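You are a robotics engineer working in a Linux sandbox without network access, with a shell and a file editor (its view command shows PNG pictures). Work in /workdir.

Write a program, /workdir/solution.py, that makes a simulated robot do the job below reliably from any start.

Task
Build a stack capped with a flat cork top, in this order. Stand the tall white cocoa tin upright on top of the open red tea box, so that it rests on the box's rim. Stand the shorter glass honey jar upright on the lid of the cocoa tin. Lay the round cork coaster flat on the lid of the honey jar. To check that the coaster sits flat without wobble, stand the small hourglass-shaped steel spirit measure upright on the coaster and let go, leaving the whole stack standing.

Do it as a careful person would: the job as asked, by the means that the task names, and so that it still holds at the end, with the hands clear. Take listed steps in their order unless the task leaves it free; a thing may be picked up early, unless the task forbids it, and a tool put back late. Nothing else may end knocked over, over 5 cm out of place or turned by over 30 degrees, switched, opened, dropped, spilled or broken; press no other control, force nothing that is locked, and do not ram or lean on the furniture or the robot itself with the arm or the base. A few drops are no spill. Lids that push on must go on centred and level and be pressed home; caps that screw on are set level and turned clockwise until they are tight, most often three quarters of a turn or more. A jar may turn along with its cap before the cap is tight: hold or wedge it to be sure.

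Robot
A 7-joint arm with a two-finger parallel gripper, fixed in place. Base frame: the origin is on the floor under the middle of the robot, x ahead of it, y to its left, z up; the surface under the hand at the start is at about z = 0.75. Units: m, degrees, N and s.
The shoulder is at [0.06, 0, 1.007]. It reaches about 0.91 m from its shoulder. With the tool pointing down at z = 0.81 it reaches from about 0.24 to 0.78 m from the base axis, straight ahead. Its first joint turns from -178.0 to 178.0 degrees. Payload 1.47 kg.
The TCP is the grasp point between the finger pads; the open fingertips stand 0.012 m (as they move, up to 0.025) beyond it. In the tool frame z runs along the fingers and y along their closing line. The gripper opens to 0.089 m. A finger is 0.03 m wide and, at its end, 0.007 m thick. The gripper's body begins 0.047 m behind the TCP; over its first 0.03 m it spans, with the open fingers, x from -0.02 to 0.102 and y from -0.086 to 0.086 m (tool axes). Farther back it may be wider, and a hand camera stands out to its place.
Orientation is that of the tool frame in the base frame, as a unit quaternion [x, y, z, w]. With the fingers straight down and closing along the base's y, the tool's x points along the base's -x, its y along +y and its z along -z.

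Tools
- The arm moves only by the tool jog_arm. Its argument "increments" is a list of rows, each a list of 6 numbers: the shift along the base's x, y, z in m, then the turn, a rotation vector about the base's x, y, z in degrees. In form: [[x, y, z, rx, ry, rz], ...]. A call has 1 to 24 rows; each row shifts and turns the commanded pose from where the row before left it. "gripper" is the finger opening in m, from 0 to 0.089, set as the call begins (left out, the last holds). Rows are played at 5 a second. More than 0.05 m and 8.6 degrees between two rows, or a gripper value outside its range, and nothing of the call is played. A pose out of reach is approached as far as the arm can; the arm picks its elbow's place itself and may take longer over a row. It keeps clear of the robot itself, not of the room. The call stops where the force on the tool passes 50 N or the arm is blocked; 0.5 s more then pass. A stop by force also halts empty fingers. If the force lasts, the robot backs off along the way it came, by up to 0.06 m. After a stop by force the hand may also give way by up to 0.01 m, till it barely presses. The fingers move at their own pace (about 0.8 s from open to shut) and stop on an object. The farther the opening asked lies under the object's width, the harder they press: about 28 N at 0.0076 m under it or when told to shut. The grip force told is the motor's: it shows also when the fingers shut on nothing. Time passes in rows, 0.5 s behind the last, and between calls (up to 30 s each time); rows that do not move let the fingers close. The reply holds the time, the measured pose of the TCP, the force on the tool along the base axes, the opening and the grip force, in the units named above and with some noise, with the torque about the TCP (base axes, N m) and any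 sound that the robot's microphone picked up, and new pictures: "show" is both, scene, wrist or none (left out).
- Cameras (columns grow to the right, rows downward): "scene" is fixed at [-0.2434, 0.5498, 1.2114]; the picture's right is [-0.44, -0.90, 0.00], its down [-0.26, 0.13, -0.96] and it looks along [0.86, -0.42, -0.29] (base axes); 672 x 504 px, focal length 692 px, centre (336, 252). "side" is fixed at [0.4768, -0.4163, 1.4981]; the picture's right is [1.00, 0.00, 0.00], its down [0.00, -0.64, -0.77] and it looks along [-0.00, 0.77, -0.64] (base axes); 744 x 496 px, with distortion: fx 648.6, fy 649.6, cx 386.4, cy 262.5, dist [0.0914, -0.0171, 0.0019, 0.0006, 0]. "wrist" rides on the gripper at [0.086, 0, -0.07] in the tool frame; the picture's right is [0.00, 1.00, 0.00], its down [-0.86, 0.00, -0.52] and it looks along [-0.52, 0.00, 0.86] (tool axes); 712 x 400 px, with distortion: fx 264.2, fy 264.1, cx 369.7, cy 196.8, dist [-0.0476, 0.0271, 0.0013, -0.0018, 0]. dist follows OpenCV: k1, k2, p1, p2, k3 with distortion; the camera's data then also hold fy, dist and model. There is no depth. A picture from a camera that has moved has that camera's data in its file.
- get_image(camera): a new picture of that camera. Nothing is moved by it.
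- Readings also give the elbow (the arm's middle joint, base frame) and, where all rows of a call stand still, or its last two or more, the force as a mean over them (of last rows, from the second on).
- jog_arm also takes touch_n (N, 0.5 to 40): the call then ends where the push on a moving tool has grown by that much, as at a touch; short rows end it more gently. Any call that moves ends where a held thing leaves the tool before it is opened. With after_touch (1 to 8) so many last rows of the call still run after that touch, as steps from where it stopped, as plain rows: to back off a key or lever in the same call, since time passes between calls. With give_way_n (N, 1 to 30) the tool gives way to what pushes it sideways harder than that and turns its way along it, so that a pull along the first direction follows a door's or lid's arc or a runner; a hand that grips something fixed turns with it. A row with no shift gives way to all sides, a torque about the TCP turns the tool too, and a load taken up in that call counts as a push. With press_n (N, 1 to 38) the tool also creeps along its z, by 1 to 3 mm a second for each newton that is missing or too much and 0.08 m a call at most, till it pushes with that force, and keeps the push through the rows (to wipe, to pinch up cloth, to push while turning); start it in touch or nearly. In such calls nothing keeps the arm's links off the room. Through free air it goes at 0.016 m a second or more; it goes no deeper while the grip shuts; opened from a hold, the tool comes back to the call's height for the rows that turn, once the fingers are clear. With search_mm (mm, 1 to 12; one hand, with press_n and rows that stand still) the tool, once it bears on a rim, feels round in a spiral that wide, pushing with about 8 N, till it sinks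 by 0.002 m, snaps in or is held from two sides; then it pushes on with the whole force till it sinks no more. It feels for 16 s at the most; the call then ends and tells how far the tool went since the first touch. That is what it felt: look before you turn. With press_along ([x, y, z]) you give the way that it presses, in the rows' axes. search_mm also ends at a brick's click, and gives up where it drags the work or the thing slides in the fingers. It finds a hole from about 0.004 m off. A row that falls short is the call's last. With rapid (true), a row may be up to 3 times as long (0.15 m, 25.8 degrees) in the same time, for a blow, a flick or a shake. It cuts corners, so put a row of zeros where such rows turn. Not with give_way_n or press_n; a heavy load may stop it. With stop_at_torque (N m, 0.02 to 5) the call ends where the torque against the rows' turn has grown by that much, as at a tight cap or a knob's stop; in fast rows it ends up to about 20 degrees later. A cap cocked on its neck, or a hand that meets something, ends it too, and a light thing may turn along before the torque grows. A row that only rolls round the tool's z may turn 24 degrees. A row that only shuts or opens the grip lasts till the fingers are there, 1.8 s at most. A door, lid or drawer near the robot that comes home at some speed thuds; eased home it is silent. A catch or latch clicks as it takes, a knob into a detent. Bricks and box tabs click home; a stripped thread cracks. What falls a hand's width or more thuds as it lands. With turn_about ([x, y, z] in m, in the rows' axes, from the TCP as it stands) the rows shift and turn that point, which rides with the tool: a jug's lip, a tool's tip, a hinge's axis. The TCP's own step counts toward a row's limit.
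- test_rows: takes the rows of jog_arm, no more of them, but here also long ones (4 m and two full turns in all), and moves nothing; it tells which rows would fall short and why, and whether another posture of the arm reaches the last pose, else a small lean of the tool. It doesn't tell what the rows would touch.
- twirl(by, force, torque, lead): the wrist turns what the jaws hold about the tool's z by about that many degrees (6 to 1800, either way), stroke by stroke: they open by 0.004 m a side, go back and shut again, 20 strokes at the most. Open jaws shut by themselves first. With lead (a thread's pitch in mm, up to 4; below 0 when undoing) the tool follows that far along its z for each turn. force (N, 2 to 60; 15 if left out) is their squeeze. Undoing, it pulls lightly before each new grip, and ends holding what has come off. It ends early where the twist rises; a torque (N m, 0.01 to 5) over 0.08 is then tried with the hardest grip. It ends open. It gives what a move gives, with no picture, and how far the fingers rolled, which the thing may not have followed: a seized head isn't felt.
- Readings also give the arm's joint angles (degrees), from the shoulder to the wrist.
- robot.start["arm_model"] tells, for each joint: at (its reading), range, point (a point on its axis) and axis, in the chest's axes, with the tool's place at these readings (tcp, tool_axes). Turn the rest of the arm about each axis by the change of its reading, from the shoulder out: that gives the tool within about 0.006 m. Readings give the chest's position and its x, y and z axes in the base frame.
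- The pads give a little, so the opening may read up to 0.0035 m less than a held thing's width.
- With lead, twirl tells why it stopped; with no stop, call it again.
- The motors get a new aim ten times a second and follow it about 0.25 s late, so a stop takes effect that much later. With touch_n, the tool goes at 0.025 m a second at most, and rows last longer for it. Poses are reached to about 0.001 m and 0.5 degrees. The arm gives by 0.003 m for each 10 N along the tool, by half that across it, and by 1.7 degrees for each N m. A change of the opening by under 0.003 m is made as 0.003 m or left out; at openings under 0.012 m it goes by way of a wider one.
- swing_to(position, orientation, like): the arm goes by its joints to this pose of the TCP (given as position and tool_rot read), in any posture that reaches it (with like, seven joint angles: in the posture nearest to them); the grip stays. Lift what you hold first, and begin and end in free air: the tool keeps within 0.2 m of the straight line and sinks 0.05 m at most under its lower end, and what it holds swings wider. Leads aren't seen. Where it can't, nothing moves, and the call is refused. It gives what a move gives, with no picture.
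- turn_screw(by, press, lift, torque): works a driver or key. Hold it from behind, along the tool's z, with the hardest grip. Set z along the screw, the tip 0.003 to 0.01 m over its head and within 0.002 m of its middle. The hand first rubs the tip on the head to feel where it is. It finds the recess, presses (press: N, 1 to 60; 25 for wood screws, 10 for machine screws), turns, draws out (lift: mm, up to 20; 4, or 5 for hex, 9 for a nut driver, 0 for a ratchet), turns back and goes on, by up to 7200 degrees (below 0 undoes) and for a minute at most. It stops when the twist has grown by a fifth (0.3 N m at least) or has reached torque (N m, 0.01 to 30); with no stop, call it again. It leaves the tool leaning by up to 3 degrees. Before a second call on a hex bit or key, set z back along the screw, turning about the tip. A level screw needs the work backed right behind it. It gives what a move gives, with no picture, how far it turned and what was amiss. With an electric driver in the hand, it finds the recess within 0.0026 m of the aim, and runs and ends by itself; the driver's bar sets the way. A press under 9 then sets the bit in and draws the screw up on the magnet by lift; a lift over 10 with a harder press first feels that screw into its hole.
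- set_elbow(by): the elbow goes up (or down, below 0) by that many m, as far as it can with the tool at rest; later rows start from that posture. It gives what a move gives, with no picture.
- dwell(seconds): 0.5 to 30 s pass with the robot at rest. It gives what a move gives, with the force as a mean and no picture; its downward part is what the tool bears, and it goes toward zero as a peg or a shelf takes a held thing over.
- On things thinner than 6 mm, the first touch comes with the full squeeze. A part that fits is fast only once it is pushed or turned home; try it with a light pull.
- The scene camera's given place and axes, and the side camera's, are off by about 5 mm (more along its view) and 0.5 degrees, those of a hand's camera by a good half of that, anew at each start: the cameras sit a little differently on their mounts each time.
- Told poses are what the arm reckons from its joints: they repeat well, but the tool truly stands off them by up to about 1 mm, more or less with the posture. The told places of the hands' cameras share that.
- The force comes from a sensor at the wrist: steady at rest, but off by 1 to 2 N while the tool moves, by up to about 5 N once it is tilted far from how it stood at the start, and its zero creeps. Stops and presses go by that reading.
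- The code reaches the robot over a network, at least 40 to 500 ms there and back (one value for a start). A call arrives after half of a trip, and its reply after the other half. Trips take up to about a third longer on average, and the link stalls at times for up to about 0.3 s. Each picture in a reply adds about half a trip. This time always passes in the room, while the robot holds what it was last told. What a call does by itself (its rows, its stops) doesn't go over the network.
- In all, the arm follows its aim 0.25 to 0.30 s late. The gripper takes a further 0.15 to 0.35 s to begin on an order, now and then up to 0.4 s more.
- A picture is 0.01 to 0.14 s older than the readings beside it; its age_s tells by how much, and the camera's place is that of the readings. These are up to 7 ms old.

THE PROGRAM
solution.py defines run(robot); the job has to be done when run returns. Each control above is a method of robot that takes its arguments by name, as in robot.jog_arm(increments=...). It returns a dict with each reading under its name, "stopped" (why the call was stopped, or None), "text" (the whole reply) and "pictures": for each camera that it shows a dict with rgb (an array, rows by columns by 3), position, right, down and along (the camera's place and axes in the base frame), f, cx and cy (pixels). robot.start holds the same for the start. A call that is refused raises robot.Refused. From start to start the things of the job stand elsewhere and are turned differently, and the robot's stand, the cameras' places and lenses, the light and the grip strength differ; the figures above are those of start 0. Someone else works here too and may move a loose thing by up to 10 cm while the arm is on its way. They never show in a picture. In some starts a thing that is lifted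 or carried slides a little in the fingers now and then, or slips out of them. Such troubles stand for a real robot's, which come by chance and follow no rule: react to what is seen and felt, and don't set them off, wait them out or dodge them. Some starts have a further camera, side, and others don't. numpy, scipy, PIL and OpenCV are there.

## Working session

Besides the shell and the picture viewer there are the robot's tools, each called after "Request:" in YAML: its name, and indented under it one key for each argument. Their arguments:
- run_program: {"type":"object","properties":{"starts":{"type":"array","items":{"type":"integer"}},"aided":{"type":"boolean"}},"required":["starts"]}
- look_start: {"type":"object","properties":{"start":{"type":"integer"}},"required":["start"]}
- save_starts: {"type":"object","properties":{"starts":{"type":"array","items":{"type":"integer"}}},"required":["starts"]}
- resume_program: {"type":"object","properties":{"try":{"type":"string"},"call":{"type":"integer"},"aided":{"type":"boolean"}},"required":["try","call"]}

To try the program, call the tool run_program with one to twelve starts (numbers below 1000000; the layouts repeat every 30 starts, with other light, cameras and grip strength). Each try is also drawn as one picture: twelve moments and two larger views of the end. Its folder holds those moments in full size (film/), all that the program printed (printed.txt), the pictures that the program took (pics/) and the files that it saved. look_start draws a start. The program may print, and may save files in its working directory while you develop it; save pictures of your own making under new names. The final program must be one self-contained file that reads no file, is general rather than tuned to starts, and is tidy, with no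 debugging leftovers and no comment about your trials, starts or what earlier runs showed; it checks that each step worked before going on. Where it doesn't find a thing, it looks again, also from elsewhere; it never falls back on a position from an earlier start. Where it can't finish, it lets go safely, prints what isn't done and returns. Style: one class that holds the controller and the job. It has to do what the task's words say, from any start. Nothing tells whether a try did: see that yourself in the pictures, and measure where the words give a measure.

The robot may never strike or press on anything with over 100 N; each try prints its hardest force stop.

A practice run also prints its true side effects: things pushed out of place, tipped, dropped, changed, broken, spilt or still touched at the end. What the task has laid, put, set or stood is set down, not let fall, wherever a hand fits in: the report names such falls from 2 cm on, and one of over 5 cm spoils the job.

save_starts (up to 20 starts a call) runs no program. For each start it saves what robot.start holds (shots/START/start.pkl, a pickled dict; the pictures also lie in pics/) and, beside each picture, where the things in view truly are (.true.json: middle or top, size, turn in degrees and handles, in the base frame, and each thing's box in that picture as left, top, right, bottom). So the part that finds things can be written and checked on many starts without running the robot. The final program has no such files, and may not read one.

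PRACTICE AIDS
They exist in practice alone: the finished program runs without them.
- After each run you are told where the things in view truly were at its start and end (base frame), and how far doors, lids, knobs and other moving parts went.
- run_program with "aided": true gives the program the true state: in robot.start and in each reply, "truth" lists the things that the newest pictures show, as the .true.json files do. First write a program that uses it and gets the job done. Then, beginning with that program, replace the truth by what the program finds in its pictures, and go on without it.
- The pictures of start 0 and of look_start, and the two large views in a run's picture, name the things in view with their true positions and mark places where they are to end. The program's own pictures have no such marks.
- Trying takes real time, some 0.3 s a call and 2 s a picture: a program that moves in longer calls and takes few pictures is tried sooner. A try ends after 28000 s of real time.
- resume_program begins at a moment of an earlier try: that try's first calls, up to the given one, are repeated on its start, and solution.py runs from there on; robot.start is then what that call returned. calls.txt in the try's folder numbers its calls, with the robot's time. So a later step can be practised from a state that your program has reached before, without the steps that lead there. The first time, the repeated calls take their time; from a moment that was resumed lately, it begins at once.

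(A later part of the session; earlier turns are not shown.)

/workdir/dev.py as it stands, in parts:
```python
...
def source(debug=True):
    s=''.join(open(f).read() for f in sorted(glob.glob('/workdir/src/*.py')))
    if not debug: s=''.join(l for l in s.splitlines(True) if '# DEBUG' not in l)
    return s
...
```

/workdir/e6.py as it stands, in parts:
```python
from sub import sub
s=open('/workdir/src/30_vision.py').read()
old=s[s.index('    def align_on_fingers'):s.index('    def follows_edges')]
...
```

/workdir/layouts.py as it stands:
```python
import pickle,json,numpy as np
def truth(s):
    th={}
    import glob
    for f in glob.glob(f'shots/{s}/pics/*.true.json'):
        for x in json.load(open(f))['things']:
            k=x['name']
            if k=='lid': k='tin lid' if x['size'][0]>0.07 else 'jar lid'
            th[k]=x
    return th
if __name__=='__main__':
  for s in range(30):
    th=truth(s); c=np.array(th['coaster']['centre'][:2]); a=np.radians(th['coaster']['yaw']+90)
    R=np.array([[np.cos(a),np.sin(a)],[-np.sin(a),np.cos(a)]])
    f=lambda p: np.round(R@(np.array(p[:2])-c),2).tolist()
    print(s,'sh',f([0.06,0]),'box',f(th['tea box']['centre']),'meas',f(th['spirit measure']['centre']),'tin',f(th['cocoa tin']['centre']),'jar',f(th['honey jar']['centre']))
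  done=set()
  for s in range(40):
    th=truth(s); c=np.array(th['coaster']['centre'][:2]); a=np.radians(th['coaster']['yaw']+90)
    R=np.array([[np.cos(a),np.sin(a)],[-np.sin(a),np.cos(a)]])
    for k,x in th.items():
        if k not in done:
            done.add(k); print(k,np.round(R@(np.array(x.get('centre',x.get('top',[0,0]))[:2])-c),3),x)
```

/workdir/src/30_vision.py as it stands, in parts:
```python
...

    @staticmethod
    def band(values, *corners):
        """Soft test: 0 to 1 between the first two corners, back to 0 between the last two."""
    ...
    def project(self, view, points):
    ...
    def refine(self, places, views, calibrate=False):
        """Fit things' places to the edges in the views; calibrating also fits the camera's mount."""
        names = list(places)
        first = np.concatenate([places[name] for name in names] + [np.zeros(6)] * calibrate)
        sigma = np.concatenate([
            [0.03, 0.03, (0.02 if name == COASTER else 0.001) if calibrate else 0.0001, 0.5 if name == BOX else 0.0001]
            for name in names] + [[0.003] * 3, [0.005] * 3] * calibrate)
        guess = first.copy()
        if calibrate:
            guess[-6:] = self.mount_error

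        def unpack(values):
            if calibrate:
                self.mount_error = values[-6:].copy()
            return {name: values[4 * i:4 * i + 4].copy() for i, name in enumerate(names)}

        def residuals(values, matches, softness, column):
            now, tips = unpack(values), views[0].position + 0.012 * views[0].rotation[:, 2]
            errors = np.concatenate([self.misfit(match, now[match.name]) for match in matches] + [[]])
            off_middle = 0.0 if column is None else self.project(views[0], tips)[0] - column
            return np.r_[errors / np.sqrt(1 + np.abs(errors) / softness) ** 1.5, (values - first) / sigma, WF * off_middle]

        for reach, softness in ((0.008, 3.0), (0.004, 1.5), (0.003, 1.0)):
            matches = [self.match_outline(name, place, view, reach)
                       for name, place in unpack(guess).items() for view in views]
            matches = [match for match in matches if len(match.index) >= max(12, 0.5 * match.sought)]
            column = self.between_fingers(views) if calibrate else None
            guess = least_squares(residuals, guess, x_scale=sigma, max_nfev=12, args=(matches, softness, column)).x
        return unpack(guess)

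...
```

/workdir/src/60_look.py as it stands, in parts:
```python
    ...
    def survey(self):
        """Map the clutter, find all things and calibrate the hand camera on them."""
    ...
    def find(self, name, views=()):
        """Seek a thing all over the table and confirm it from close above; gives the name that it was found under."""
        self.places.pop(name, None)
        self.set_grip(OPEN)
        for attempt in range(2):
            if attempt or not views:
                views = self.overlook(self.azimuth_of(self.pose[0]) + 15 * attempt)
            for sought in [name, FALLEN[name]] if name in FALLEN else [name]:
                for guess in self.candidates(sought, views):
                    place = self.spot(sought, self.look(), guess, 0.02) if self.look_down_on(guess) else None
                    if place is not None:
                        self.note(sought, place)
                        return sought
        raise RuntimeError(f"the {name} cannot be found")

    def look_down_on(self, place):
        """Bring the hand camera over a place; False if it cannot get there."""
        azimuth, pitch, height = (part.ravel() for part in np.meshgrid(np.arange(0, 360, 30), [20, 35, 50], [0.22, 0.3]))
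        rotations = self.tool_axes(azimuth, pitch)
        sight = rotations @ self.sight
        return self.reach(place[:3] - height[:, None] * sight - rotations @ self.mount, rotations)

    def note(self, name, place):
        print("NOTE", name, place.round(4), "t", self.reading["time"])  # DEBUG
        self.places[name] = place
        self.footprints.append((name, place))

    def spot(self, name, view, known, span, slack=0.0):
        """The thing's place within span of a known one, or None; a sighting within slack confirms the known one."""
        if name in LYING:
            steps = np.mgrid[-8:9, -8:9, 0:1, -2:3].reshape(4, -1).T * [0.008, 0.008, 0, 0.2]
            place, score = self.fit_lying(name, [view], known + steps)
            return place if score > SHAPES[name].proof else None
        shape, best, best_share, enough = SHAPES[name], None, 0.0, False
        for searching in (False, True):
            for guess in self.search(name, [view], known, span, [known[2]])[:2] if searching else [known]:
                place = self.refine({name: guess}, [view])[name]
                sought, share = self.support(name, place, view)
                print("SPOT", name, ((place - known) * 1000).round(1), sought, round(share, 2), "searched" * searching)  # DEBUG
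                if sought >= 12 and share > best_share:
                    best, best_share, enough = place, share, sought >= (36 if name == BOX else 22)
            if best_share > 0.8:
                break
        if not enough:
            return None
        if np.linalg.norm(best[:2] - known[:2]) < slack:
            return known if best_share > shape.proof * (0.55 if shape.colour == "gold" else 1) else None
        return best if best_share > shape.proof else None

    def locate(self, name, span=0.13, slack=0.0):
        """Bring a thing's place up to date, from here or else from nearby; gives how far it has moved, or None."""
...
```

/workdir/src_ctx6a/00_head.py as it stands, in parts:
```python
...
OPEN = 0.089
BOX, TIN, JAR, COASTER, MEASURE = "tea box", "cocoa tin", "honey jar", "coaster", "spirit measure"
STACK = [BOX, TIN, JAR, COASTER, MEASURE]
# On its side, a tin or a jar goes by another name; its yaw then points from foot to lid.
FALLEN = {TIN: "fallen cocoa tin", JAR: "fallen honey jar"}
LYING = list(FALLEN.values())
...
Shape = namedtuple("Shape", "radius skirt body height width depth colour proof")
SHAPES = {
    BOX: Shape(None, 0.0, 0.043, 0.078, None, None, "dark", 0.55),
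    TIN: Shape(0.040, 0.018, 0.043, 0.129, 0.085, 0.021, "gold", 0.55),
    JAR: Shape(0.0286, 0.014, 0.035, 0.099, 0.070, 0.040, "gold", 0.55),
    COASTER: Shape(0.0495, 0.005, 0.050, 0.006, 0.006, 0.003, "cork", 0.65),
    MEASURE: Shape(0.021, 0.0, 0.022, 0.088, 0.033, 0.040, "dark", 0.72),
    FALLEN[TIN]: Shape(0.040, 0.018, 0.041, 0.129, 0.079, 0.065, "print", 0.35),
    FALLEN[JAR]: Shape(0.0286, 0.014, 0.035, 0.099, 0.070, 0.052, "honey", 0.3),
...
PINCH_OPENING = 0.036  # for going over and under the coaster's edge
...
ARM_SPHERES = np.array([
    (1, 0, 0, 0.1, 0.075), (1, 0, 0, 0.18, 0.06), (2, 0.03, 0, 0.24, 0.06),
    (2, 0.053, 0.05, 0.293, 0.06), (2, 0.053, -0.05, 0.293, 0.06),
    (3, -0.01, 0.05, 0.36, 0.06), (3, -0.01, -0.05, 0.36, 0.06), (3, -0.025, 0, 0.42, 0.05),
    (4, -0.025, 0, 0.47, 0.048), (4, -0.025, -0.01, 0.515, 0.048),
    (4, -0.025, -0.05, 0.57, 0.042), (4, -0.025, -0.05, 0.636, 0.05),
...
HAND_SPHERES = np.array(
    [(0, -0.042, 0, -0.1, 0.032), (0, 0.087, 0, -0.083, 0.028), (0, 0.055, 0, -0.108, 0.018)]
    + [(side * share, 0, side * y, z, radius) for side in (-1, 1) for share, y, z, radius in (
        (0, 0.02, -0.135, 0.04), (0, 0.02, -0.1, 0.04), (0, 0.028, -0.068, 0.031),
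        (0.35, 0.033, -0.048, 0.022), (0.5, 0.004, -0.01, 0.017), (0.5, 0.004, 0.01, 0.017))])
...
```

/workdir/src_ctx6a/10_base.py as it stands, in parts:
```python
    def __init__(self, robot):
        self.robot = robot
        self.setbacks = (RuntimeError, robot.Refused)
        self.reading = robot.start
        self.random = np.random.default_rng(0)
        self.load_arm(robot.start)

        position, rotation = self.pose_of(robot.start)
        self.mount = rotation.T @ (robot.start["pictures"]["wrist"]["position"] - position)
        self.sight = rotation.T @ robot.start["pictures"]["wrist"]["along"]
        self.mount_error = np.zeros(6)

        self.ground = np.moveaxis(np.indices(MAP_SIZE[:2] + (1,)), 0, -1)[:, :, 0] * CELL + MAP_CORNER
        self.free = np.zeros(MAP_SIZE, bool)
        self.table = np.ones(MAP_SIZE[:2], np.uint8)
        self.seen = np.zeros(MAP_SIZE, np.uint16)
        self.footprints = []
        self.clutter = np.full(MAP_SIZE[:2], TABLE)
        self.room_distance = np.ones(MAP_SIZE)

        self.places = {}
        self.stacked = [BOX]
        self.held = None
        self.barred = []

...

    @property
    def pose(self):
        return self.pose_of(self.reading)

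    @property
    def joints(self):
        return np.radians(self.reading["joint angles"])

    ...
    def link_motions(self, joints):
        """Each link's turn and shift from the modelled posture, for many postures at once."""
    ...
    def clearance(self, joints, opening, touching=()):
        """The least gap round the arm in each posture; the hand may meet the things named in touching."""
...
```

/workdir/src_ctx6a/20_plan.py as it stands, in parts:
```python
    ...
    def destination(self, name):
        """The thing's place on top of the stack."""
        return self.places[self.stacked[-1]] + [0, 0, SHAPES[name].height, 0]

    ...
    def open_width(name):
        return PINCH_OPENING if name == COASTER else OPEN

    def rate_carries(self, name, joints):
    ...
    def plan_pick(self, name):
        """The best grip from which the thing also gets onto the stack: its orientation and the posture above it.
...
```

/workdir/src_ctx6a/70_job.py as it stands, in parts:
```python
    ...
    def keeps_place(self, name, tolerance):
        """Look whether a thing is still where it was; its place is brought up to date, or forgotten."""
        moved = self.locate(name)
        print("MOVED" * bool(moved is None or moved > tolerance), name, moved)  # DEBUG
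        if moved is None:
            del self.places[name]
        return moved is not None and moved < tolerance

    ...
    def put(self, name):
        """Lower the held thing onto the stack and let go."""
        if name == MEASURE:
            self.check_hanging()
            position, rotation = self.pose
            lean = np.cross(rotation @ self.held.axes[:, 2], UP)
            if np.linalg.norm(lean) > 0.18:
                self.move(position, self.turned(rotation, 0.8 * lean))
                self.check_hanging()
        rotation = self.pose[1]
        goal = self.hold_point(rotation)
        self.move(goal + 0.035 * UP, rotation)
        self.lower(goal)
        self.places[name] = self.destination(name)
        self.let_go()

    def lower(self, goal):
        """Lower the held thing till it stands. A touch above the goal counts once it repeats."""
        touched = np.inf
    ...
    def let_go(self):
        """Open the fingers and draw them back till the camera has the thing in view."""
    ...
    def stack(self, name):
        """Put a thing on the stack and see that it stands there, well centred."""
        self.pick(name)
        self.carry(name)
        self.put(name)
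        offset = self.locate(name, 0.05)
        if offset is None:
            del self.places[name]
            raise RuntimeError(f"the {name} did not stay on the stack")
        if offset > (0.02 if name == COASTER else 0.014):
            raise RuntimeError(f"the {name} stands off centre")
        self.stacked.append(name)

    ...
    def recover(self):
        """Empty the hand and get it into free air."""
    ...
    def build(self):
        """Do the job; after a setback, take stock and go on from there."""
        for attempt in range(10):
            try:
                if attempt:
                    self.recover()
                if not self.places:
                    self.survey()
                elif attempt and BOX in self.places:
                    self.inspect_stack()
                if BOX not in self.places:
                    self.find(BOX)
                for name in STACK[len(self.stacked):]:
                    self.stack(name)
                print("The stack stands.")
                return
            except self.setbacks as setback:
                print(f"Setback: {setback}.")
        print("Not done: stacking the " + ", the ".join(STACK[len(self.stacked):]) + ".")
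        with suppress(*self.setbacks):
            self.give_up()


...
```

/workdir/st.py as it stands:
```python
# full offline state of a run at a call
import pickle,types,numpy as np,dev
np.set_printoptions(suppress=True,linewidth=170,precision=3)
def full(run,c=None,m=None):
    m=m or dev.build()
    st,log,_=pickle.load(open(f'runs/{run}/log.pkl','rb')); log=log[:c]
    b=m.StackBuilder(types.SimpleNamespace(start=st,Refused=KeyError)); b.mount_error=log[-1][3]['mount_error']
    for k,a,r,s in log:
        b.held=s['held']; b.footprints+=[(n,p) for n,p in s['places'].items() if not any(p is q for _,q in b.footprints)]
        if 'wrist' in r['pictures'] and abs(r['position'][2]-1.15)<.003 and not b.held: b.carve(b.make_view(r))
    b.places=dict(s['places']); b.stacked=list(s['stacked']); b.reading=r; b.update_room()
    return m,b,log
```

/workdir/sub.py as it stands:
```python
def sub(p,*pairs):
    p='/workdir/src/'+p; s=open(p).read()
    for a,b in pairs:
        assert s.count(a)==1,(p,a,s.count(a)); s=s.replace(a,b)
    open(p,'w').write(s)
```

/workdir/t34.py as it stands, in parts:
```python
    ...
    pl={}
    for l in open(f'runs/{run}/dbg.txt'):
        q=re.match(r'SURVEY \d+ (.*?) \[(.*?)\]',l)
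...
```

```bash
cd /workdir && python3 - <<'E'
from layouts import truth
from st import *
for s in (8,22,25):
    th=truth(s); print({k:(v['centre'],v['size']) for k,v in th.items() if k in('kitchen timer','dial','coaster')})
m,b,log=full('034_start68',94)
th=truth(8); J=b.joints[None]
print(b.clearance(J,0.089,[m.MEASURE]))
turns,shifts=b.link_motions(J)
arm=(np.einsum("nkij,kj->nki", turns[:, b.sphere_links], b.sphere_centres) + shifts[:, b.sphere_links])[0]
hand=m.HAND_SPHERES[:,1:]+np.outer(m.HAND_SPHERES[:,0],[0,.089,0,0]); p,R=b.pose
pts=np.r_[np.c_[arm,m.ARM_SPHERES[:,4]],np.c_[hand[:,:3]@R.T+p,hand[:,3]]]
for k,v in th.items():
    c=np.array(v['centre']); r=max(v['size'][:2])/2; top=c[2]+v['size'][2]/2
    g=np.hypot(np.maximum(np.linalg.norm(pts[:,:2]-c[:2],axis=1)-r,0),np.maximum(pts[:,2]-top,0))-pts[:,3]
    if g.min()<0.04: print(k,c,v['size'],g.min().round(3),g.argmin(),pts[g.argmin()])
print((pts[:,2]-pts[:,3]-.75).round(3))
E
```

```text
{'coaster': ([0.516, 0.474, 0.815], [0.1, 0.1, 0.006])}
{'coaster': ([0.551, 0.439, 0.815], [0.1, 0.1, 0.006])}
{'coaster': ([0.55, 0.52, 0.815], [0.1, 0.1, 0.006])}
[0.037]
cocoa tin [0.588 0.173 0.813] [0.078, 0.078, 0.126] -0.008 11 [0.557 0.241 0.898 0.05 ]
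tin lid [0.588 0.173 0.87 ] [0.086, 0.086, 0.018] -0.013 11 [0.557 0.241 0.898 0.05 ]
coaster [0.516 0.474 0.815] [0.1, 0.1, 0.006] -0.008 31 [0.519 0.488 0.827 0.017]
spirit measure [0.469 0.55  0.794] [0.044, 0.042, 0.088] 0.038 25 [0.422 0.489 0.826 0.017]
[0.212 0.252 0.252 0.29  0.217 0.265 0.192 0.204 0.175 0.152 0.147 0.098 0.054 0.095 0.122 0.111 0.096 0.047 0.164 0.154 0.091 0.077 0.075 0.076 0.067 0.059 0.091 0.078
 0.075 0.076 0.067 0.06 ]
```

```bash
cd /workdir && python3 - <<'E'
from layouts import truth
for s in range(30):
    th=truth(s); d={k:(v['centre'],v['size']) for k,v in th.items() if k in('kitchen timer','dial')}
    if d: print(s,d); break
E
grep -n "PEDESTAL\|self.places.items()\|self.places.values()\|del self.places\|places.pop" src/*.py
```

```text
src/00_head.py:41:PEDESTAL = 0.025  # radius of what the coaster lies on
src/10_base.py:156:        for name, place in self.places.items():
src/20_plan.py:36:        tops += [place[2] for other, place in self.places.items()
src/60_look.py:9:        positions += [*self.shoulder[:2], max([TABLE + 0.4] + [place[2] + 0.12 for place in self.places.values()])]
src/60_look.py:32:        for other, place in self.places.items():
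src/60_look.py:59:        self.places.pop(name, None)
src/70_job.py:31:            del self.places[name]
src/70_job.py:47:                                    source={name: self.places.pop(name)}, origin=self.pose, lifted=lifted,
src/70_job.py:77:        pivot = place[:3] - SHAPES[COASTER].height * UP + PEDESTAL * level[:, 2]
src/70_job.py:160:            del self.places[name]
src/70_job.py:185:                del self.places[BOX]
src/70_job.py:187:            del self.places[self.stacked.pop()]Traceback (most recent call last):
  File "<stdin>", line 3, in <module>
KeyError: 'size'
```

```bash
cd /workdir && python3 - <<'E'
from layouts import truth
n=0
for s in range(30):
    th=truth(s); d={k:v for k,v in th.items() if k in('kitchen timer','dial')}
    if len(d)==2: print(s,d); break
E
```

```text
3 {'dial': {'name': 'dial', 'centre': [0.481, 0.439, 0.798], 'moves': 'turns', 'axis': [0.0, 0.0, -1.0], 'pivot': [0.481, 0.439, 0.789], 'now': 0.0, 'shut_open': [0.0, 355.0], 'box': [327, 251, 359, 262]}, 'kitchen timer': {'name': 'kitchen timer', 'centre': [0.481, 0.439, 0.767], 'size': [0.062, 0.062, 0.034], 'yaw': -45.0, 'tilt': 0, 'foot_top_z': [0.75, 0.784], 'box': [327, 255, 359, 277]}}
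```

```bash
cd /workdir && cat > e7.py <<'E'
from sub import sub
sub('30_vision.py',
('''            off_middle = 0.0 if column is None else self.project(views[0], tips)[0] - column
            return np.r_[errors / np.sqrt(1 + np.abs(errors) / softness) ** 1.5, (values - first) / sigma, WF * off_middle]
''','''            off_middle = 0.0 if column is None else 20 * (self.project(views[0], tips)[0] - column)
            return np.r_[errors / np.sqrt(1 + np.abs(errors) / softness) ** 1.5, (values - first) / sigma, off_middle]
'''),
('''"""Fit things' places to the edges in the views; calibrating also fits the camera's mount."""''',
 '''"""Fit things' places to the edges in the views; calibrating also fits the camera's mount to them and the hand."""'''))
sub('00_head.py',
('''STACK = [BOX, TIN, JAR, COASTER, MEASURE]
''','''STACK = [BOX, TIN, JAR, COASTER, MEASURE]
PEDESTAL = "what the coaster lies on"
'''),
('''PEDESTAL = 0.025  # radius of what the coaster lies on
''',''),
('''    FALLEN[TIN]: Shape''','''    PEDESTAL: Shape(0.025, 0.0, 0.032, None, None, None, None, None),
    FALLEN[TIN]: Shape'''))
sub('10_base.py',
('''        for name, place in self.places.items():
            side, above''','''        for name, place in self.obstacles.items():
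            side, above'''))
s=open('/workdir/src/00_head.py').read()+open('/workdir/src/10_base.py').read()
f='00_head.py' if 'self.places = {}' in open('/workdir/src/00_head.py').read() else '10_base.py'
sub(f,('''        self.places = {}
''','''        self.places = {}
        self.missed = {}
'''),
('''    @staticmethod
    def tool_axes(''','''    @property
    def obstacles(self):
        """The known things, and those that have dropped out of sight but may still be where they were."""
        return {**self.missed, **self.places}

    @staticmethod
    def tool_axes('''))
sub('60_look.py',
('for place in self.places.values()])]','for place in self.obstacles.values()])]'),
('''        self.places.pop(name, None)
''',''),
('''                        self.note(sought, place)
                        return sought
''','''                        self.note(sought, place)
                        if name != BOX:
                            self.missed.clear()
                        return sought
'''),
('''    def spot(self,''','''    def miss(self, name):
        self.missed[name] = self.places.pop(name)

    def spot(self,'''))
sub('70_job.py',
('''        if moved is None:
            del self.places[name]
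''','''        if moved is None:
            self.miss(name)
'''),
('PEDESTAL * level[:, 2]','SHAPES[PEDESTAL].radius * level[:, 2]'),
('''        self.places[name] = self.destination(name)
        self.let_go()
''','''        self.places[name] = self.destination(name)
        if name == COASTER:
            self.places.setdefault(PEDESTAL, self.held.source[COASTER])
        self.let_go()
'''),
('''        if offset is None:
            del self.places[name]
            raise RuntimeError(f"the {name} did not stay on the stack")
''','''        if offset is None and self.look_down_on(self.places[name]):
            offset = self.locate(name, 0.05)
        if offset is None:
            self.miss(name)
            raise RuntimeError(f"the {name} is not seen on the stack")
'''),
('''                del self.places[BOX]
                return
            del self.places[self.stacked.pop()]
''','''                self.miss(BOX)
                return
            self.miss(self.stacked.pop())
'''),
('''        for attempt in range(10):
            try:
                if attempt:
                    self.recover()
                if not self.places:
                    self.survey()
                elif attempt and BOX in self.places:
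''','''        troubles = []
        while len(troubles) < 10 and all(troubles.count(trouble) < 4 for trouble in troubles):
            try:
                if troubles:
                    self.recover()
                if not self.obstacles:
                    self.survey()
                elif BOX in self.places:
'''),
('''                print(f"Setback: {setback}.")
''','''                print(f"Setback: {setback}.")
                troubles.append(str(setback))
'''))
E
python3 e7.py && python3 dev.py && cat > t35.py <<'E'
from st import *
import sys,io,contextlib,re
m=dev.build()
for run in sys.argv[1:]:
    L=open(f'runs/{run}/dbg.txt').read()
    if 'PLAN spirit' not in L: continue
    c=int(re.findall(r'#(\d+) ',L[:L.index('PLAN spirit')])[-1])+1
    m,b,log=full(run,c,m)
    src=[s['held'].source for k,a,r,s in log if s['held'] and s['held'].name==m.COASTER][0]
    src=src[m.COASTER] if isinstance(src,dict) else src
    out=run
    for ped in (0,1):
        if ped: b.places[m.PEDESTAL]=src
        b.random=np.random.default_rng(1); f=io.StringIO()
        with contextlib.redirect_stdout(f):
            try: b.plan_pick(m.MEASURE)
            except RuntimeError as e: print(e)
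        out+=' | '+f.getvalue().replace('PLAN spirit measure','').replace('\n',' ')
    print(out,flush=True); del log,b
E
ls runs | grep "^02[5-9]_"|tr '\n' ' '; python3 t35.py $(ls runs | grep "^03[458]_" | grep -v "034_start7[03]")
```

```text
025_start49 026_start49 027_start51 027_start52 027_start53 027_start54 027_start55 027_start56 027_start57 027_start58 028_start45 028_start52 028_start55 028_start56 028_start57 028_start59 028_start60 028_start61 029_start45 029_start52 029_start55 029_start57 034_start62 |  cost 3.90 3.51 0 62 0 [ 65.  62.  51.  85. -74. 118. 160.]  |  cost 3.90 3.51 0 62 0 [ 65.  62.  51.  85. -74. 118. 160.] 
034_start63 |  cost 3.33 3.07 0 62 0 [  74.   21.    2.  136. -106.   54.  155.]  |  cost 3.33 3.07 0 62 0 [  74.   21.    2.  136. -106.   54.  155.] 
034_start64 |  cost 4.31 3.49 0 55 0 [  79.   19.   -9.  135.  111.   44. -149.]  |  cost 4.31 3.49 0 55 0 [  79.   19.   -9.  135.  111.   44. -149.] 
034_start65 |  cost 2.86 2.79 0 62 0 [ 78.  34. -16. 116. -30.  83. 154.]  |  cost 2.86 2.79 0 62 0 [ 78.  34. -16. 116. -30.  83. 154.] 
034_start66 |  cost 9.67 7.36 0 48 0 [  56.   44.  -13.   93.   82.   47. -119.]  |  cost 9.67 7.36 0 48 0 [  56.   44.  -13.   93.   82.   47. -119.] 
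034_start67 |  cost 3.28 2.81 0 62 0 [  75.   21.  -13.  137.   97.   62. -154.]  |  cost 3.28 2.81 0 62 0 [  75.   21.  -13.  137.   97.   62. -154.] 
034_start68 |  cost 4.62 3.84 0 62 0 [  14.   62.   37.   80.   42.   49. -117.]  | NOPLAN 0.3 NOPLAN 0.11  cost 11.35 7.37 0 55 0 [ 69.  54.  -2.  77. -64.  62. 122.] 
034_start69 |  cost 3.71 3.27 0 62 0 [  61.   50.   42.  103. -101.   85.  138.]  |  cost 3.71 3.27 0 62 0 [  61.   50.   42.  103. -101.   85.  138.] 
034_start71 |  cost 2.81 2.71 0 62 0 [ 77.  32.   3. 117. -61.  76. 151.]  |  cost 2.81 2.71 0 62 0 [ 77.  32.   3. 117. -61.  76. 151.] 
034_start72 |  cost 3.58 2.84 0 62 0 [  66.   49.   -8.   86.   43.   99. -153.]  |  cost 3.58 2.84 0 62 0 [  66.   49.   -8.   86.   43.   99. -153.] 
035_start73 |  cost 5.03 4.56 0 68 0 [  61.   49.   -1.   91.   54.   91. -146.]  |  cost 5.03 4.56 0 68 0 [  61.   49.   -1.   91.   54.   91. -146.] 
038_start74 |  cost 4.50 3.75 0 68 0 [ 75.  38.  17. 111. -48.  97. 164.]  |  cost 4.50 3.75 0 68 0 [ 75.  38.  17. 111. -48.  97. 164.] 
038_start75 |  cost 2.92 2.91 0 62 0 [ 68.  25.  -0. 130. -71.  68. 153.]  |  cost 2.92 2.91 0 62 0 [ 68.  25.  -0. 130. -71.  68. 153.] 
038_start76 |  cost 3.95 3.42 0 62 0 [ 71.  41.  25. 104. -47.  99. 165.]  |  cost 3.95 3.42 0 62 0 [ 71.  41.  25. 104. -47.  99. 165.] 
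038_start77 |  cost 3.29 3.16 0 62 0 [ 61.  42.  25. 104. -56.  96. 158.]  |  cost 3.29 3.16 0 62 0 [ 61.  42.  25. 104. -56.  96. 158.] 
038_start78 |  cost 4.34 3.51 0 68 0 [ 77.  50.  21.  93. -62. 101. 153.]  |  cost 4.34 3.51 0 68 0 [ 77.  50.  21.  93. -62. 101. 153.] 
038_start79 |  cost 3.53 2.83 0 62 0 [  39.   19.   17.  141.   73.   60. -156.]  |  cost 3.53 2.83 0 62 0 [  39.   19.   17.  141.   73.   60. -156.] 
038_start80 |  cost 3.23 2.94 0 62 0 [  32.   31.   24.  125.   63.   59. -147.]  |  cost 3.23 2.94 0 62 0 [  32.   31.   24.  125.   63.   59. -147.] 
038_start81 |  cost 4.21 3.67 0 62 0 [ 72.  41.  25. 104. -46. 100. 165.]  |  cost 4.21 3.67 0 62 0 [ 72.  41.  25. 104. -46. 100. 165.] 
038_start82 |  cost 4.46 3.64 0 62 0 [  70.   36.  -21.  114.  157.   33. -153.]  |  cost 8.15 5.18 0 68 0 [  43.   36.   15.  116. -143.   48.  154.] 
038_start83 |  cost 3.03 2.98 0 62 0 [ 71.  37.   8. 109. -86.  64. 142.]  |  cost 3.03 2.98 0 62 0 [ 71.  37.   8. 109. -86.  64. 142.] 
038_start84 |  cost 2.95 2.86 0 62 0 [ 73.  30. -15. 122. -34.  80. 155.]  |  cost 2.95 2.86 0 62 0 [ 73.  30. -15. 122. -34.  80. 155.] 
```

```bash
cd /workdir && python3 - <<'E'
from sub import sub
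sub('20_plan.py',('''        return PINCH_OPENING if name == COASTER else OPEN
''','''        """The fingers' opening on their way to a thing."""
        return {COASTER: PINCH_OPENING, MEASURE: 0.062}.get(name, OPEN)
'''))
E
sed -i 's/for ped in (0,1)/for ped in (1,)/' t35.py; python3 t35.py 034_start68 038_start82 034_start66 035_start73 038_start74 034_start64 027_start56 027_start58 028_start59 028_start60 028_start61 028_start57
```

```text
034_start68 |  cost 12.03 7.26 0 68 0 [  68.   44.   -5.  100. -110.   46.  145.] 
038_start82 |  cost 4.94 3.55 0 68 0 [  43.   36.   15.  116. -143.   48.  154.] 
034_start66 |  cost 7.01 4.67 0 68 0 [  53.   39.   -4.  108.  142.   41. -156.] 
035_start73 |  cost 3.84 3.30 0 68 0 [  73.   50.  -17.   90.   63.   98. -150.] 
038_start74 |  cost 4.19 3.44 0 68 0 [ 87.  48.  -9.  92. -20. 104. 160.] 
034_start64 |  cost 4.31 3.49 0 55 0 [  79.   19.   -9.  135.  111.   44. -149.] 
027_start58 |  cost 2.95 2.89 0 62 0 [ 71.  18.  -1. 141. -71.  67. 158.] 
028_start57 |  cost 3.15 3.01 0 62 0 [ 95.  50. -23.  89. -12.  99. 151.] 
```

```bash
cd /workdir && cat > t36.py <<'E'
from st import *
import sys,io,contextlib,re
m=dev.build(); run=sys.argv[1]
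L=open(f'runs/{run}/dbg.txt').read()
c=int(re.findall(r'#(\d+) ',L[:L.index('PLAN spirit')])[-1])+1
m,b,log=full(run,c,m)
src=[s['held'].source for k,a,r,s in log if s['held'] and s['held'].name==m.COASTER][0][m.COASTER]
b.places[m.PEDESTAL]=src; print(b.places)
for w in (0.062,0.056,0.052):
  for seed in (1,2,3):
    b.open_width=lambda n:w; b.random=np.random.default_rng(seed); print(w,end=' '); R,above=b.plan_pick(m.MEASURE); print('    az',np.degrees(np.arctan2(R[1,2],R[0,2])).round())
import cv2
im=cv2.applyColorMap(np.clip((b.clutter-.75)*1200,0,255).astype(np.uint8),cv2.COLORMAP_JET); im=cv2.resize(im,None,fx=6,fy=6,interpolation=0)
for n,p in b.places.items():
    cv2.circle(im,(int((p[1]+.805)*600),int((p[0]+.305)*600)),int(m.SHAPES[n].body*600),(255,255,255))
cv2.imwrite('view/map.png',im[150:750,380:])
E
python3 t36.py 034_start68
```

```text
{'tea box': array([0.336, 0.287, 0.828, 0.005]), 'spirit measure': array([ 0.469,  0.551,  0.838, -0.   ]), 'cocoa tin': array([0.337, 0.287, 0.957, 0.005]), 'honey jar': array([0.336, 0.288, 1.056, 0.005]), 'coaster': array([0.337, 0.287, 1.062, 0.005]), 'what the coaster lies on': array([0.515, 0.474, 0.817, 0.   ])}
0.062 PLAN spirit measure cost 12.03 7.26 0 68 0 [  68.   44.   -5.  100. -110.   46.  145.]
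    az 15.0
0.062 PLAN spirit measure cost 12.02 7.26 0 68 0 [  64.   44.    1.  100. -112.   49.  144.]
    az 15.0
0.062 PLAN spirit measure cost 12.03 7.26 0 68 0 [  67.   44.   -3.  100. -110.   47.  145.]
    az 15.0
0.056 PLAN spirit measure cost 10.85 6.65 0 68 0 [  68.   44.   -5.  100. -110.   46.  145.]
    az 15.0
0.056 PLAN spirit measure cost 10.84 6.65 0 68 0 [  64.   44.    1.  100. -112.   49.  144.]
    az 15.0
0.056 PLAN spirit measure cost 10.84 6.65 0 68 0 [  67.   44.   -3.  100. -110.   47.  145.]
    az 15.0
0.052 PLAN spirit measure cost 10.10 6.27 0 68 0 [  68.   44.   -5.  100. -110.   46.  145.]
    az 15.0
0.052 PLAN spirit measure cost 10.09 6.27 0 68 0 [  64.   44.    1.  100. -112.   49.  144.]
    az 15.0
0.052 PLAN spirit measure cost 10.09 6.27 0 68 0 [  67.   44.   -3.  100. -110.   47.  145.]
    az 15.0
```

View /workdir/view/map.png

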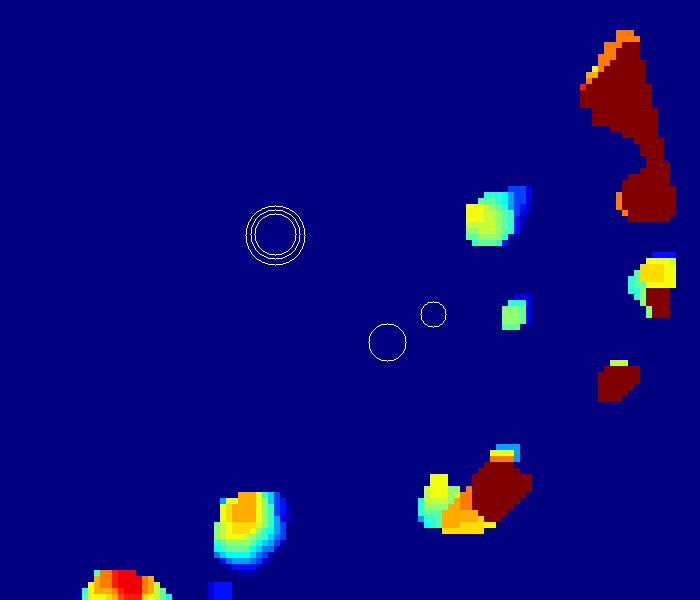

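```bash
cd /workdir && sed -i 's/MEASURE: 0.062}/MEASURE: 0.058}/' src/20_plan.py && python3 dev.py && python3 -c "import solution"
```

```text
(no output)
```

Request:
run_program:
  starts: [85,68,82,66,86,87,88,89,90,91,92,93]

```text
start 85: the program ran to its end; ended at 222 s after 109 calls; force stops 0; side effects: honey tipped; foil scrap was pushed out of place; honey was dropped, not set down; picture: runs/039_start85/film.png
truly, at the start (base frame, m): cocoa tin middle [0.325, 0.076, 0.813], turned 48.0 degrees; tea box middle [0.321, 0.386, 0.789], turned -119.0 degrees; honey jar middle [0.764, 0.213, 0.798], turned -54.0 degrees; lid middle [0.325, 0.076, 0.87], turned 48.0 degrees; coaster middle [0.55, 0.52, 0.815], turned -90.0 degrees; lid middle [0.764, 0.213, 0.842], turned -54.0 degrees; spirit measure middle [0.411, 0.521, 0.794], turned -51.0 degrees; dial middle [0.55, 0.52, 0.798], turned to 0.0 degrees (shut 0.0, open 355.0)
truly, at the end (base frame, m): cocoa tin middle [0.323, 0.386, 0.891], turned 48.0 degrees; tea box middle [0.321, 0.386, 0.789], turned -119.0 degrees; honey jar middle [0.79, 0.138, 0.785], turned 18.0 degrees; lid middle [0.323, 0.386, 0.948], turned 48.0 degrees; coaster middle [0.55, 0.52, 0.815], turned -90.0 degrees; lid middle [0.805, 0.096, 0.785], turned 18.0 degrees; spirit measure middle [0.411, 0.521, 0.794], turned -51.0 degrees; blue ice cream ball middle [0.637, 0.129, 0.779], turned -130.0 degrees; green ice cream ball middle [0.618, 0.162, 0.779], turned -90.0 degrees; crumpled foil lid middle [0.694, 0.11, 0.754], turned -80.0 degrees; green ice cream ball middle [0.618, 0.098, 0.779], turned -170.0 degrees; green ice cream ball middle [0.621, 0.142, 0.767], turned 30.0 degrees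; blue ice cream ball middle [0.621, 0.118, 0.767], turned -10.0 degrees; squeezed yoghurt bottle middle [0.882, 0.161, 0.769], turned 170.0 degrees; small bowl middle [0.6, 0.13, 0.773], turned -90.0 degrees; green ice cream ball middle [0.581, 0.162, 0.779], turned -50.0 degrees
truly, parts that move: dial turns from 0 (shut) to 355 (open) degrees: 0 at the start, 0 to 0 on the way, 0 at the end
Setback: the honey jar slipped out of the fingers. NOPLAN 0.3 NOPLAN 0.11 NOPLAN 0.05 Setback: no grip brings the fallen honey jar onto the stack. NOPLAN 0.3 NOPLAN 0.11 NOPLAN 0.05 Setback: no grip brings the fallen honey jar onto the stack. NOPLAN 0.3 NOPLAN 0.11 NOPLAN 0.05 Setback: no grip brings the fallen honey jar onto the stack. NOPLAN 0.3 NOPLAN 0.11 NOPLAN 0.05 Setback: no grip brings the fallen honey jar onto the stack. Not done: stacking the honey jar, the coaster, the spirit measure.

start 68: the program ran to its end; ended at 245 s after 112 calls; force stops 0; side effects: none; picture: runs/039_start68/film.png
truly, at the start (base frame, m): cocoa tin middle [0.588, 0.173, 0.813], turned 71.0 degrees; tea box middle [0.336, 0.286, 0.789], turned 0.0 degrees; honey jar middle [0.678, 0.359, 0.798], turned 118.0 degrees; lid middle [0.588, 0.173, 0.87], turned 71.0 degrees; coaster middle [0.516, 0.474, 0.815], turned -45.0 degrees; lid middle [0.678, 0.359, 0.842], turned 118.0 degrees; spirit measure middle [0.469, 0.55, 0.794], turned 142.0 degrees; dial middle [0.516, 0.474, 0.798], turned to 0.0 degrees (shut 0.0, open 355.0); kitchen timer middle [0.516, 0.474, 0.767], turned -45.0 degrees
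truly, at the end (base frame, m): cocoa tin middle [0.335, 0.287, 0.891], turned 71.0 degrees; tea box middle [0.336, 0.286, 0.789], turned 0.0 degrees; honey jar middle [0.336, 0.288, 1.005], turned 118.0 degrees; lid middle [0.335, 0.287, 0.948], turned 71.0 degrees; coaster middle [0.335, 0.295, 1.059], turned -45.0 degrees; lid middle [0.336, 0.288, 1.049], turned 118.0 degrees; spirit measure middle [0.334, 0.297, 1.106], turned 69.0 degrees; dial middle [0.516, 0.474, 0.798], turned to 0.0 degrees (shut 0.0, open 355.0)
truly, parts that move: dial turns from 0 (shut) to 355 (open) degrees: 0 at the start, 0 to 0 on the way, 0 at the end; syrup pump slides from 0 (shut) to 13 (open) mm: -0 at the start, -0 to -0 on the way, -0 at the end

start 82: the program ran to its end; ended at 311 s after 150 calls; force stops 0; side effects: none; picture: runs/039_start82/film.png
truly, at the start (base frame, m): cocoa tin middle [0.629, -0.028, 0.813], turned -55.0 degrees; tea box middle [0.484, 0.249, 0.789], turned -175.0 degrees; honey jar middle [0.663, 0.245, 0.798], turned -53.0 degrees; lid middle [0.629, -0.028, 0.87], turned -55.0 degrees; coaster middle [0.551, 0.439, 0.815], turned -45.0 degrees; lid middle [0.663, 0.245, 0.842], turned -53.0 degrees; spirit measure middle [0.465, 0.501, 0.794], turned -145.0 degrees
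truly, at the end (base frame, m): cocoa tin middle [0.484, 0.249, 0.891], turned -55.0 degrees; tea box middle [0.484, 0.249, 0.789], turned -175.0 degrees; honey jar middle [0.485, 0.249, 1.005], turned -60.0 degrees; lid middle [0.484, 0.249, 0.948], turned -55.0 degrees; coaster middle [0.484, 0.251, 1.059], turned -85.0 degrees; lid middle [0.485, 0.249, 1.049], turned -60.0 degrees; spirit measure middle [0.483, 0.251, 1.106], turned 149.0 degrees; dial middle [0.551, 0.439, 0.798], turned to 0.0 degrees (shut 0.0, open 355.0)
truly, parts that move: dial turns from 0 (shut) to 355 (open) degrees: 0 at the start, 0 to 0 on the way, 0 at the end; syrup pump slides from 0 (shut) to 13 (open) mm: -0 at the start, -0 to -0 on the way, -0 at the end
Setback: the cocoa tin slipped out of the fingers.

start 66: the program ran to its end; ended at 255 s after 116 calls; force stops 0; side effects: none; picture: runs/039_start66/film.png
truly, at the start (base frame, m): cocoa tin middle [0.807, -0.067, 0.813], turned -123.0 degrees; tea box middle [0.487, 0.195, 0.789], turned 158.0 degrees; honey jar middle [0.727, 0.06, 0.798], turned -54.0 degrees; lid middle [0.807, -0.067, 0.87], turned -123.0 degrees; coaster middle [0.551, 0.439, 0.815], turned -45.0 degrees; lid middle [0.727, 0.06, 0.842], turned -54.0 degrees; spirit measure middle [0.45, 0.552, 0.794], turned 26.0 degrees
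truly, at the end (base frame, m): cocoa tin middle [0.489, 0.195, 0.891], turned -124.0 degrees; tea box middle [0.487, 0.195, 0.789], turned 158.0 degrees; honey jar middle [0.49, 0.194, 1.005], turned -60.0 degrees; lid middle [0.489, 0.195, 0.948], turned -124.0 degrees; coaster middle [0.491, 0.196, 1.059], turned -105.0 degrees; lid middle [0.49, 0.194, 1.049], turned -60.0 degrees; spirit measure middle [0.491, 0.193, 1.106], turned 26.0 degrees
truly, parts that move: dial turns from 0 (shut) to 355 (open) degrees: 0 at the start, 0 to 0 on the way, 0 at the end; kitchen scale tare button slides from 0 (shut) to 2 (open) mm: -0 at the start, -0 to -0 on the way, -0 at the end; cold key of the frother slides from 0 (shut) to 2 (open) mm: -0 at the start, -0 to -0 on the way, -0 at the end; syrup pump slides from 0 (shut) to 13 (open) mm: -0 at the start, -0 to -0 on the way, -0 at the end

start 86: the program ran to its end; ended at 248 s after 109 calls; force stops 0; side effects: none; picture: runs/039_start86/film.png
truly, at the start (base frame, m): cocoa tin middle [0.643, 0.029, 0.813], turned 48.0 degrees; tea box middle [0.353, 0.342, 0.789], turned -52.0 degrees; honey jar middle [0.677, 0.41, 0.798], turned -112.0 degrees; lid middle [0.643, 0.029, 0.87], turned 48.0 degrees; coaster middle [0.587, 0.474, 0.815], turned -45.0 degrees; lid middle [0.677, 0.41, 0.842], turned -112.0 degrees; spirit measure middle [0.473, 0.514, 0.794], turned 111.0 degrees
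truly, at the end (base frame, m): cocoa tin middle [0.352, 0.345, 0.891], turned 47.0 degrees; tea box middle [0.353, 0.342, 0.789], turned -52.0 degrees; honey jar middle [0.354, 0.344, 1.005], turned -115.0 degrees; lid middle [0.352, 0.345, 0.948], turned 47.0 degrees; coaster middle [0.357, 0.344, 1.059], turned -25.0 degrees; lid middle [0.354, 0.344, 1.049], turned -115.0 degrees; spirit measure middle [0.355, 0.345, 1.106], turned 107.0 degrees
truly, parts that move: dial turns from 0 (shut) to 355 (open) degrees: 0 at the start, 0 to 0 on the way, 0 at the end; window handle turns from 0 (shut) to 90 (open) degrees: 0 at the start, 0 to 0 on the way, 0 at the end; syrup pump slides from 0 (shut) to 13 (open) mm: -0 at the start, -0 to -0 on the way, -0 at the end

start 87: the program ran to its end; ended at 256 s after 112 calls; force stops 0; side effects: none; picture: runs/039_start87/film.png
truly, at the start (base frame, m): cocoa tin middle [0.651, -0.021, 0.813], turned -46.0 degrees; tea box middle [0.411, 0.274, 0.789], turned -25.0 degrees; honey jar middle [0.527, 0.121, 0.798], turned 145.0 degrees; lid middle [0.651, -0.021, 0.87], turned -46.0 degrees; coaster middle [0.516, 0.474, 0.815], turned -45.0 degrees; lid middle [0.527, 0.121, 0.842], turned 145.0 degrees; spirit measure middle [0.246, 0.364, 0.794], turned -40.0 degrees; mug middle [0.3, 0.647, 0.797], turned 155.0 degrees; dial middle [0.516, 0.474, 0.798], turned to 0.0 degrees (shut 0.0, open 355.0)
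truly, at the end (base frame, m): cocoa tin middle [0.412, 0.275, 0.891], turned -46.0 degrees; tea box middle [0.411, 0.274, 0.789], turned -25.0 degrees; honey jar middle [0.413, 0.276, 1.005], turned 145.0 degrees; lid middle [0.412, 0.275, 0.948], turned -46.0 degrees; coaster middle [0.418, 0.273, 1.059], turned -45.0 degrees; lid middle [0.414, 0.276, 1.049], turned 145.0 degrees; spirit measure middle [0.415, 0.272, 1.106], turned -39.0 degrees; dial middle [0.516, 0.474, 0.798], turned to 0.0 degrees (shut 0.0, open 355.0); kitchen timer middle [0.516, 0.474, 0.767], turned -45.0 degrees
truly, parts that move: dial turns from 0 (shut) to 355 (open) degrees: 0 at the start, 0 to 0 on the way, 0 at the end

start 88: the program ran to its end; ended at 233 s after 107 calls; force stops 0; side effects: none; picture: runs/039_start88/film.png
truly, at the start (base frame, m): cocoa tin middle [0.452, 0.195, 0.813], turned 157.0 degrees; tea box middle [0.699, 0.451, 0.789], turned -46.0 degrees; honey jar middle [0.663, 0.17, 0.798], turned 121.0 degrees; lid middle [0.452, 0.195, 0.87], turned 157.0 degrees; coaster middle [0.551, 0.509, 0.815], turned -45.0 degrees; lid middle [0.663, 0.17, 0.842], turned 121.0 degrees; spirit measure middle [0.352, 0.248, 0.794], turned 150.0 degrees
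truly, at the end (base frame, m): cocoa tin middle [0.701, 0.453, 0.891], turned 96.0 degrees; tea box middle [0.699, 0.451, 0.789], turned -46.0 degrees; honey jar middle [0.701, 0.454, 1.005], turned 120.0 degrees; lid middle [0.701, 0.453, 0.948], turned 96.0 degrees; coaster middle [0.7, 0.451, 1.059], turned -44.0 degrees; lid middle [0.701, 0.454, 1.049], turned 120.0 degrees; spirit measure middle [0.703, 0.449, 1.106], turned 117.0 degrees; dial middle [0.551, 0.509, 0.798], turned to 0.0 degrees (shut 0.0, open 355.0); green ice cream ball middle [0.827, 0.278, 0.779], turned -5.0 degrees; green ice cream ball middle [0.853, 0.305, 0.779], turned -45.0 degrees; blue ice cream ball middle [0.836, 0.243, 0.779], turned 35.0 degrees
truly, parts that move: dial turns from 0 (shut) to 355 (open) degrees: 0 at the start, 0 to 0 on the way, 0 at the end

start 89: the program ran to its end; ended at 241 s after 113 calls; force stops 0; side effects: none; picture: runs/039_start89/film.png
truly, at the start (base frame, m): cocoa tin middle [0.599, 0.097, 0.813], turned -81.0 degrees; tea box middle [0.443, 0.153, 0.789], turned 18.0 degrees; honey jar middle [0.613, 0.253, 0.798], turned 137.0 degrees; lid middle [0.599, 0.097, 0.87], turned -81.0 degrees; coaster middle [0.481, 0.509, 0.815], turned -45.0 degrees; lid middle [0.613, 0.253, 0.842], turned 137.0 degrees; spirit measure middle [0.155, 0.6, 0.794], turned 165.0 degrees
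truly, at the end (base frame, m): cocoa tin middle [0.442, 0.155, 0.891], turned -81.0 degrees; tea box middle [0.443, 0.153, 0.789], turned 18.0 degrees; honey jar middle [0.442, 0.156, 1.005], turned 137.0 degrees; lid middle [0.442, 0.155, 0.948], turned -81.0 degrees; coaster middle [0.445, 0.156, 1.059], turned -85.0 degrees; lid middle [0.442, 0.156, 1.049], turned 137.0 degrees; spirit measure middle [0.438, 0.162, 1.106], turned 69.0 degrees
truly, parts that move: window handle turns from 0 (shut) to 90 (open) degrees: 0 at the start, 0 to 0 on the way, 0 at the end; dial turns from 0 (shut) to 355 (open) degrees: 0 at the start, 0 to 0 on the way, 0 at the end

start 90: the program ran to its end; ended at 233 s after 109 calls; force stops 0; side effects: none; picture: runs/039_start90/film.png
truly, at the start (base frame, m): cocoa tin middle [0.549, 0.065, 0.813], turned 96.0 degrees; tea box middle [0.525, 0.235, 0.789], turned 8.0 degrees; honey jar middle [0.725, 0.469, 0.798], turned 70.0 degrees; lid middle [0.549, 0.065, 0.87], turned 96.0 degrees; coaster middle [0.516, 0.474, 0.815], turned -45.0 degrees; lid middle [0.725, 0.469, 0.842], turned 70.0 degrees; spirit measure middle [0.401, 0.364, 0.794], turned -80.0 degrees
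truly, at the end (base frame, m): cocoa tin middle [0.525, 0.237, 0.891], turned 96.0 degrees; tea box middle [0.525, 0.235, 0.789], turned 8.0 degrees; honey jar middle [0.526, 0.238, 1.005], turned 90.0 degrees; lid middle [0.525, 0.237, 0.948], turned 96.0 degrees; coaster middle [0.53, 0.234, 1.059], turned -65.0 degrees; lid middle [0.526, 0.238, 1.049], turned 90.0 degrees; spirit measure middle [0.53, 0.237, 1.106], turned -88.0 degrees; dial middle [0.516, 0.474, 0.798], turned to 0.0 degrees (shut 0.0, open 355.0)
truly, parts that move: dial turns from 0 (shut) to 355 (open) degrees: 0 at the start, 0 to 0 on the way, 0 at the end; syrup pump slides from 0 (shut) to 13 (open) mm: -0 at the start, -0 to -0 on the way, -0 at the end

start 91: the program ran to its end; ended at 269 s after 135 calls; force stops 0; side effects: none; picture: runs/039_start91/film.png
truly, at the start (base frame, m): cocoa tin middle [0.401, -0.404, 0.813], turned 10.0 degrees; tea box middle [0.393, -0.209, 0.789], turned 90.0 degrees; honey jar middle [0.688, -0.081, 0.798], turned 176.0 degrees; lid middle [0.401, -0.404, 0.87], turned 10.0 degrees; coaster middle [0.55, 0.12, 0.815], turned -90.0 degrees; lid middle [0.688, -0.081, 0.842], turned 176.0 degrees; spirit measure middle [0.479, -0.009, 0.794], turned 170.0 degrees; dial middle [0.55, 0.12, 0.798], turned to 0.0 degrees (shut 0.0, open 355.0)
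truly, at the end (base frame, m): cocoa tin middle [0.39, -0.21, 0.891], turned 10.0 degrees; tea box middle [0.393, -0.209, 0.789], turned 90.0 degrees; honey jar middle [0.39, -0.21, 1.005], turned 176.0 degrees; lid middle [0.39, -0.21, 0.948], turned 10.0 degrees; coaster middle [0.389, -0.208, 1.059], turned -150.0 degrees; lid middle [0.39, -0.21, 1.049], turned 176.0 degrees; spirit measure middle [0.391, -0.203, 1.106], turned 110.0 degrees
truly, parts that move: dial turns from 0 (shut) to 355 (open) degrees: 0 at the start, 0 to 0 on the way, 0 at the end; syrup pump slides from 0 (shut) to 13 (open) mm: -0 at the start, -0 to -0 on the way, -0 at the end
BARRED

start 92: the program ran to its end; ended at 277 s after 112 calls; force stops 0; side effects: none; picture: runs/039_start92/film.png
truly, at the start (base frame, m): cocoa tin middle [0.475, 0.174, 0.813], turned 144.0 degrees; tea box middle [0.342, 0.204, 0.789], turned 30.0 degrees; honey jar middle [0.527, 0.279, 0.798], turned 97.0 degrees; lid middle [0.475, 0.174, 0.87], turned 144.0 degrees; coaster middle [0.481, 0.439, 0.815], turned -45.0 degrees; lid middle [0.527, 0.279, 0.842], turned 97.0 degrees; spirit measure middle [0.155, 0.482, 0.794], turned 14.0 degrees
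truly, at the end (base frame, m): cocoa tin middle [0.34, 0.205, 0.891], turned 123.0 degrees; tea box middle [0.342, 0.204, 0.789], turned 30.0 degrees; honey jar middle [0.341, 0.205, 1.005], turned 97.0 degrees; lid middle [0.34, 0.205, 0.948], turned 123.0 degrees; coaster middle [0.342, 0.205, 1.059], turned -45.0 degrees; lid middle [0.341, 0.205, 1.049], turned 97.0 degrees; spirit measure middle [0.341, 0.202, 1.106], turned -59.0 degrees; dial middle [0.481, 0.439, 0.798], turned to 0.0 degrees (shut 0.0, open 355.0)
truly, parts that move: dial turns from 0 (shut) to 355 (open) degrees: 0 at the start, 0 to 0 on the way, 0 at the end

start 93: the program ran to its end; ended at 239 s after 116 calls; force stops 0; side effects: none; picture: runs/039_start93/film.png
truly, at the start (base frame, m): cocoa tin middle [0.641, -0.069, 0.813], turned 83.0 degrees; tea box middle [0.327, 0.228, 0.789], turned 156.0 degrees; honey jar middle [0.549, 0.207, 0.798], turned -21.0 degrees; lid middle [0.641, -0.069, 0.87], turned 83.0 degrees; coaster middle [0.481, 0.439, 0.815], turned -45.0 degrees; lid middle [0.549, 0.207, 0.842], turned -21.0 degrees; spirit measure middle [0.319, 0.424, 0.794], turned -31.0 degrees
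truly, at the end (base frame, m): cocoa tin middle [0.327, 0.228, 0.891], turned 83.0 degrees; tea box middle [0.327, 0.228, 0.789], turned 156.0 degrees; honey jar middle [0.328, 0.227, 1.005], turned -17.0 degrees; lid middle [0.327, 0.228, 0.948], turned 83.0 degrees; coaster middle [0.329, 0.222, 1.059], turned -45.0 degrees; lid middle [0.328, 0.227, 1.049], turned -17.0 degrees; spirit measure middle [0.329, 0.228, 1.106], turned -96.0 degrees
truly, parts that move: dial turns from 0 (shut) to 355 (open) degrees: 0 at the start, 0 to 0 on the way, 0 at the end; syrup pump slides from 0 (shut) to 13 (open) mm: -0 at the start, -0 to -0 on the way, -0 at the end
```

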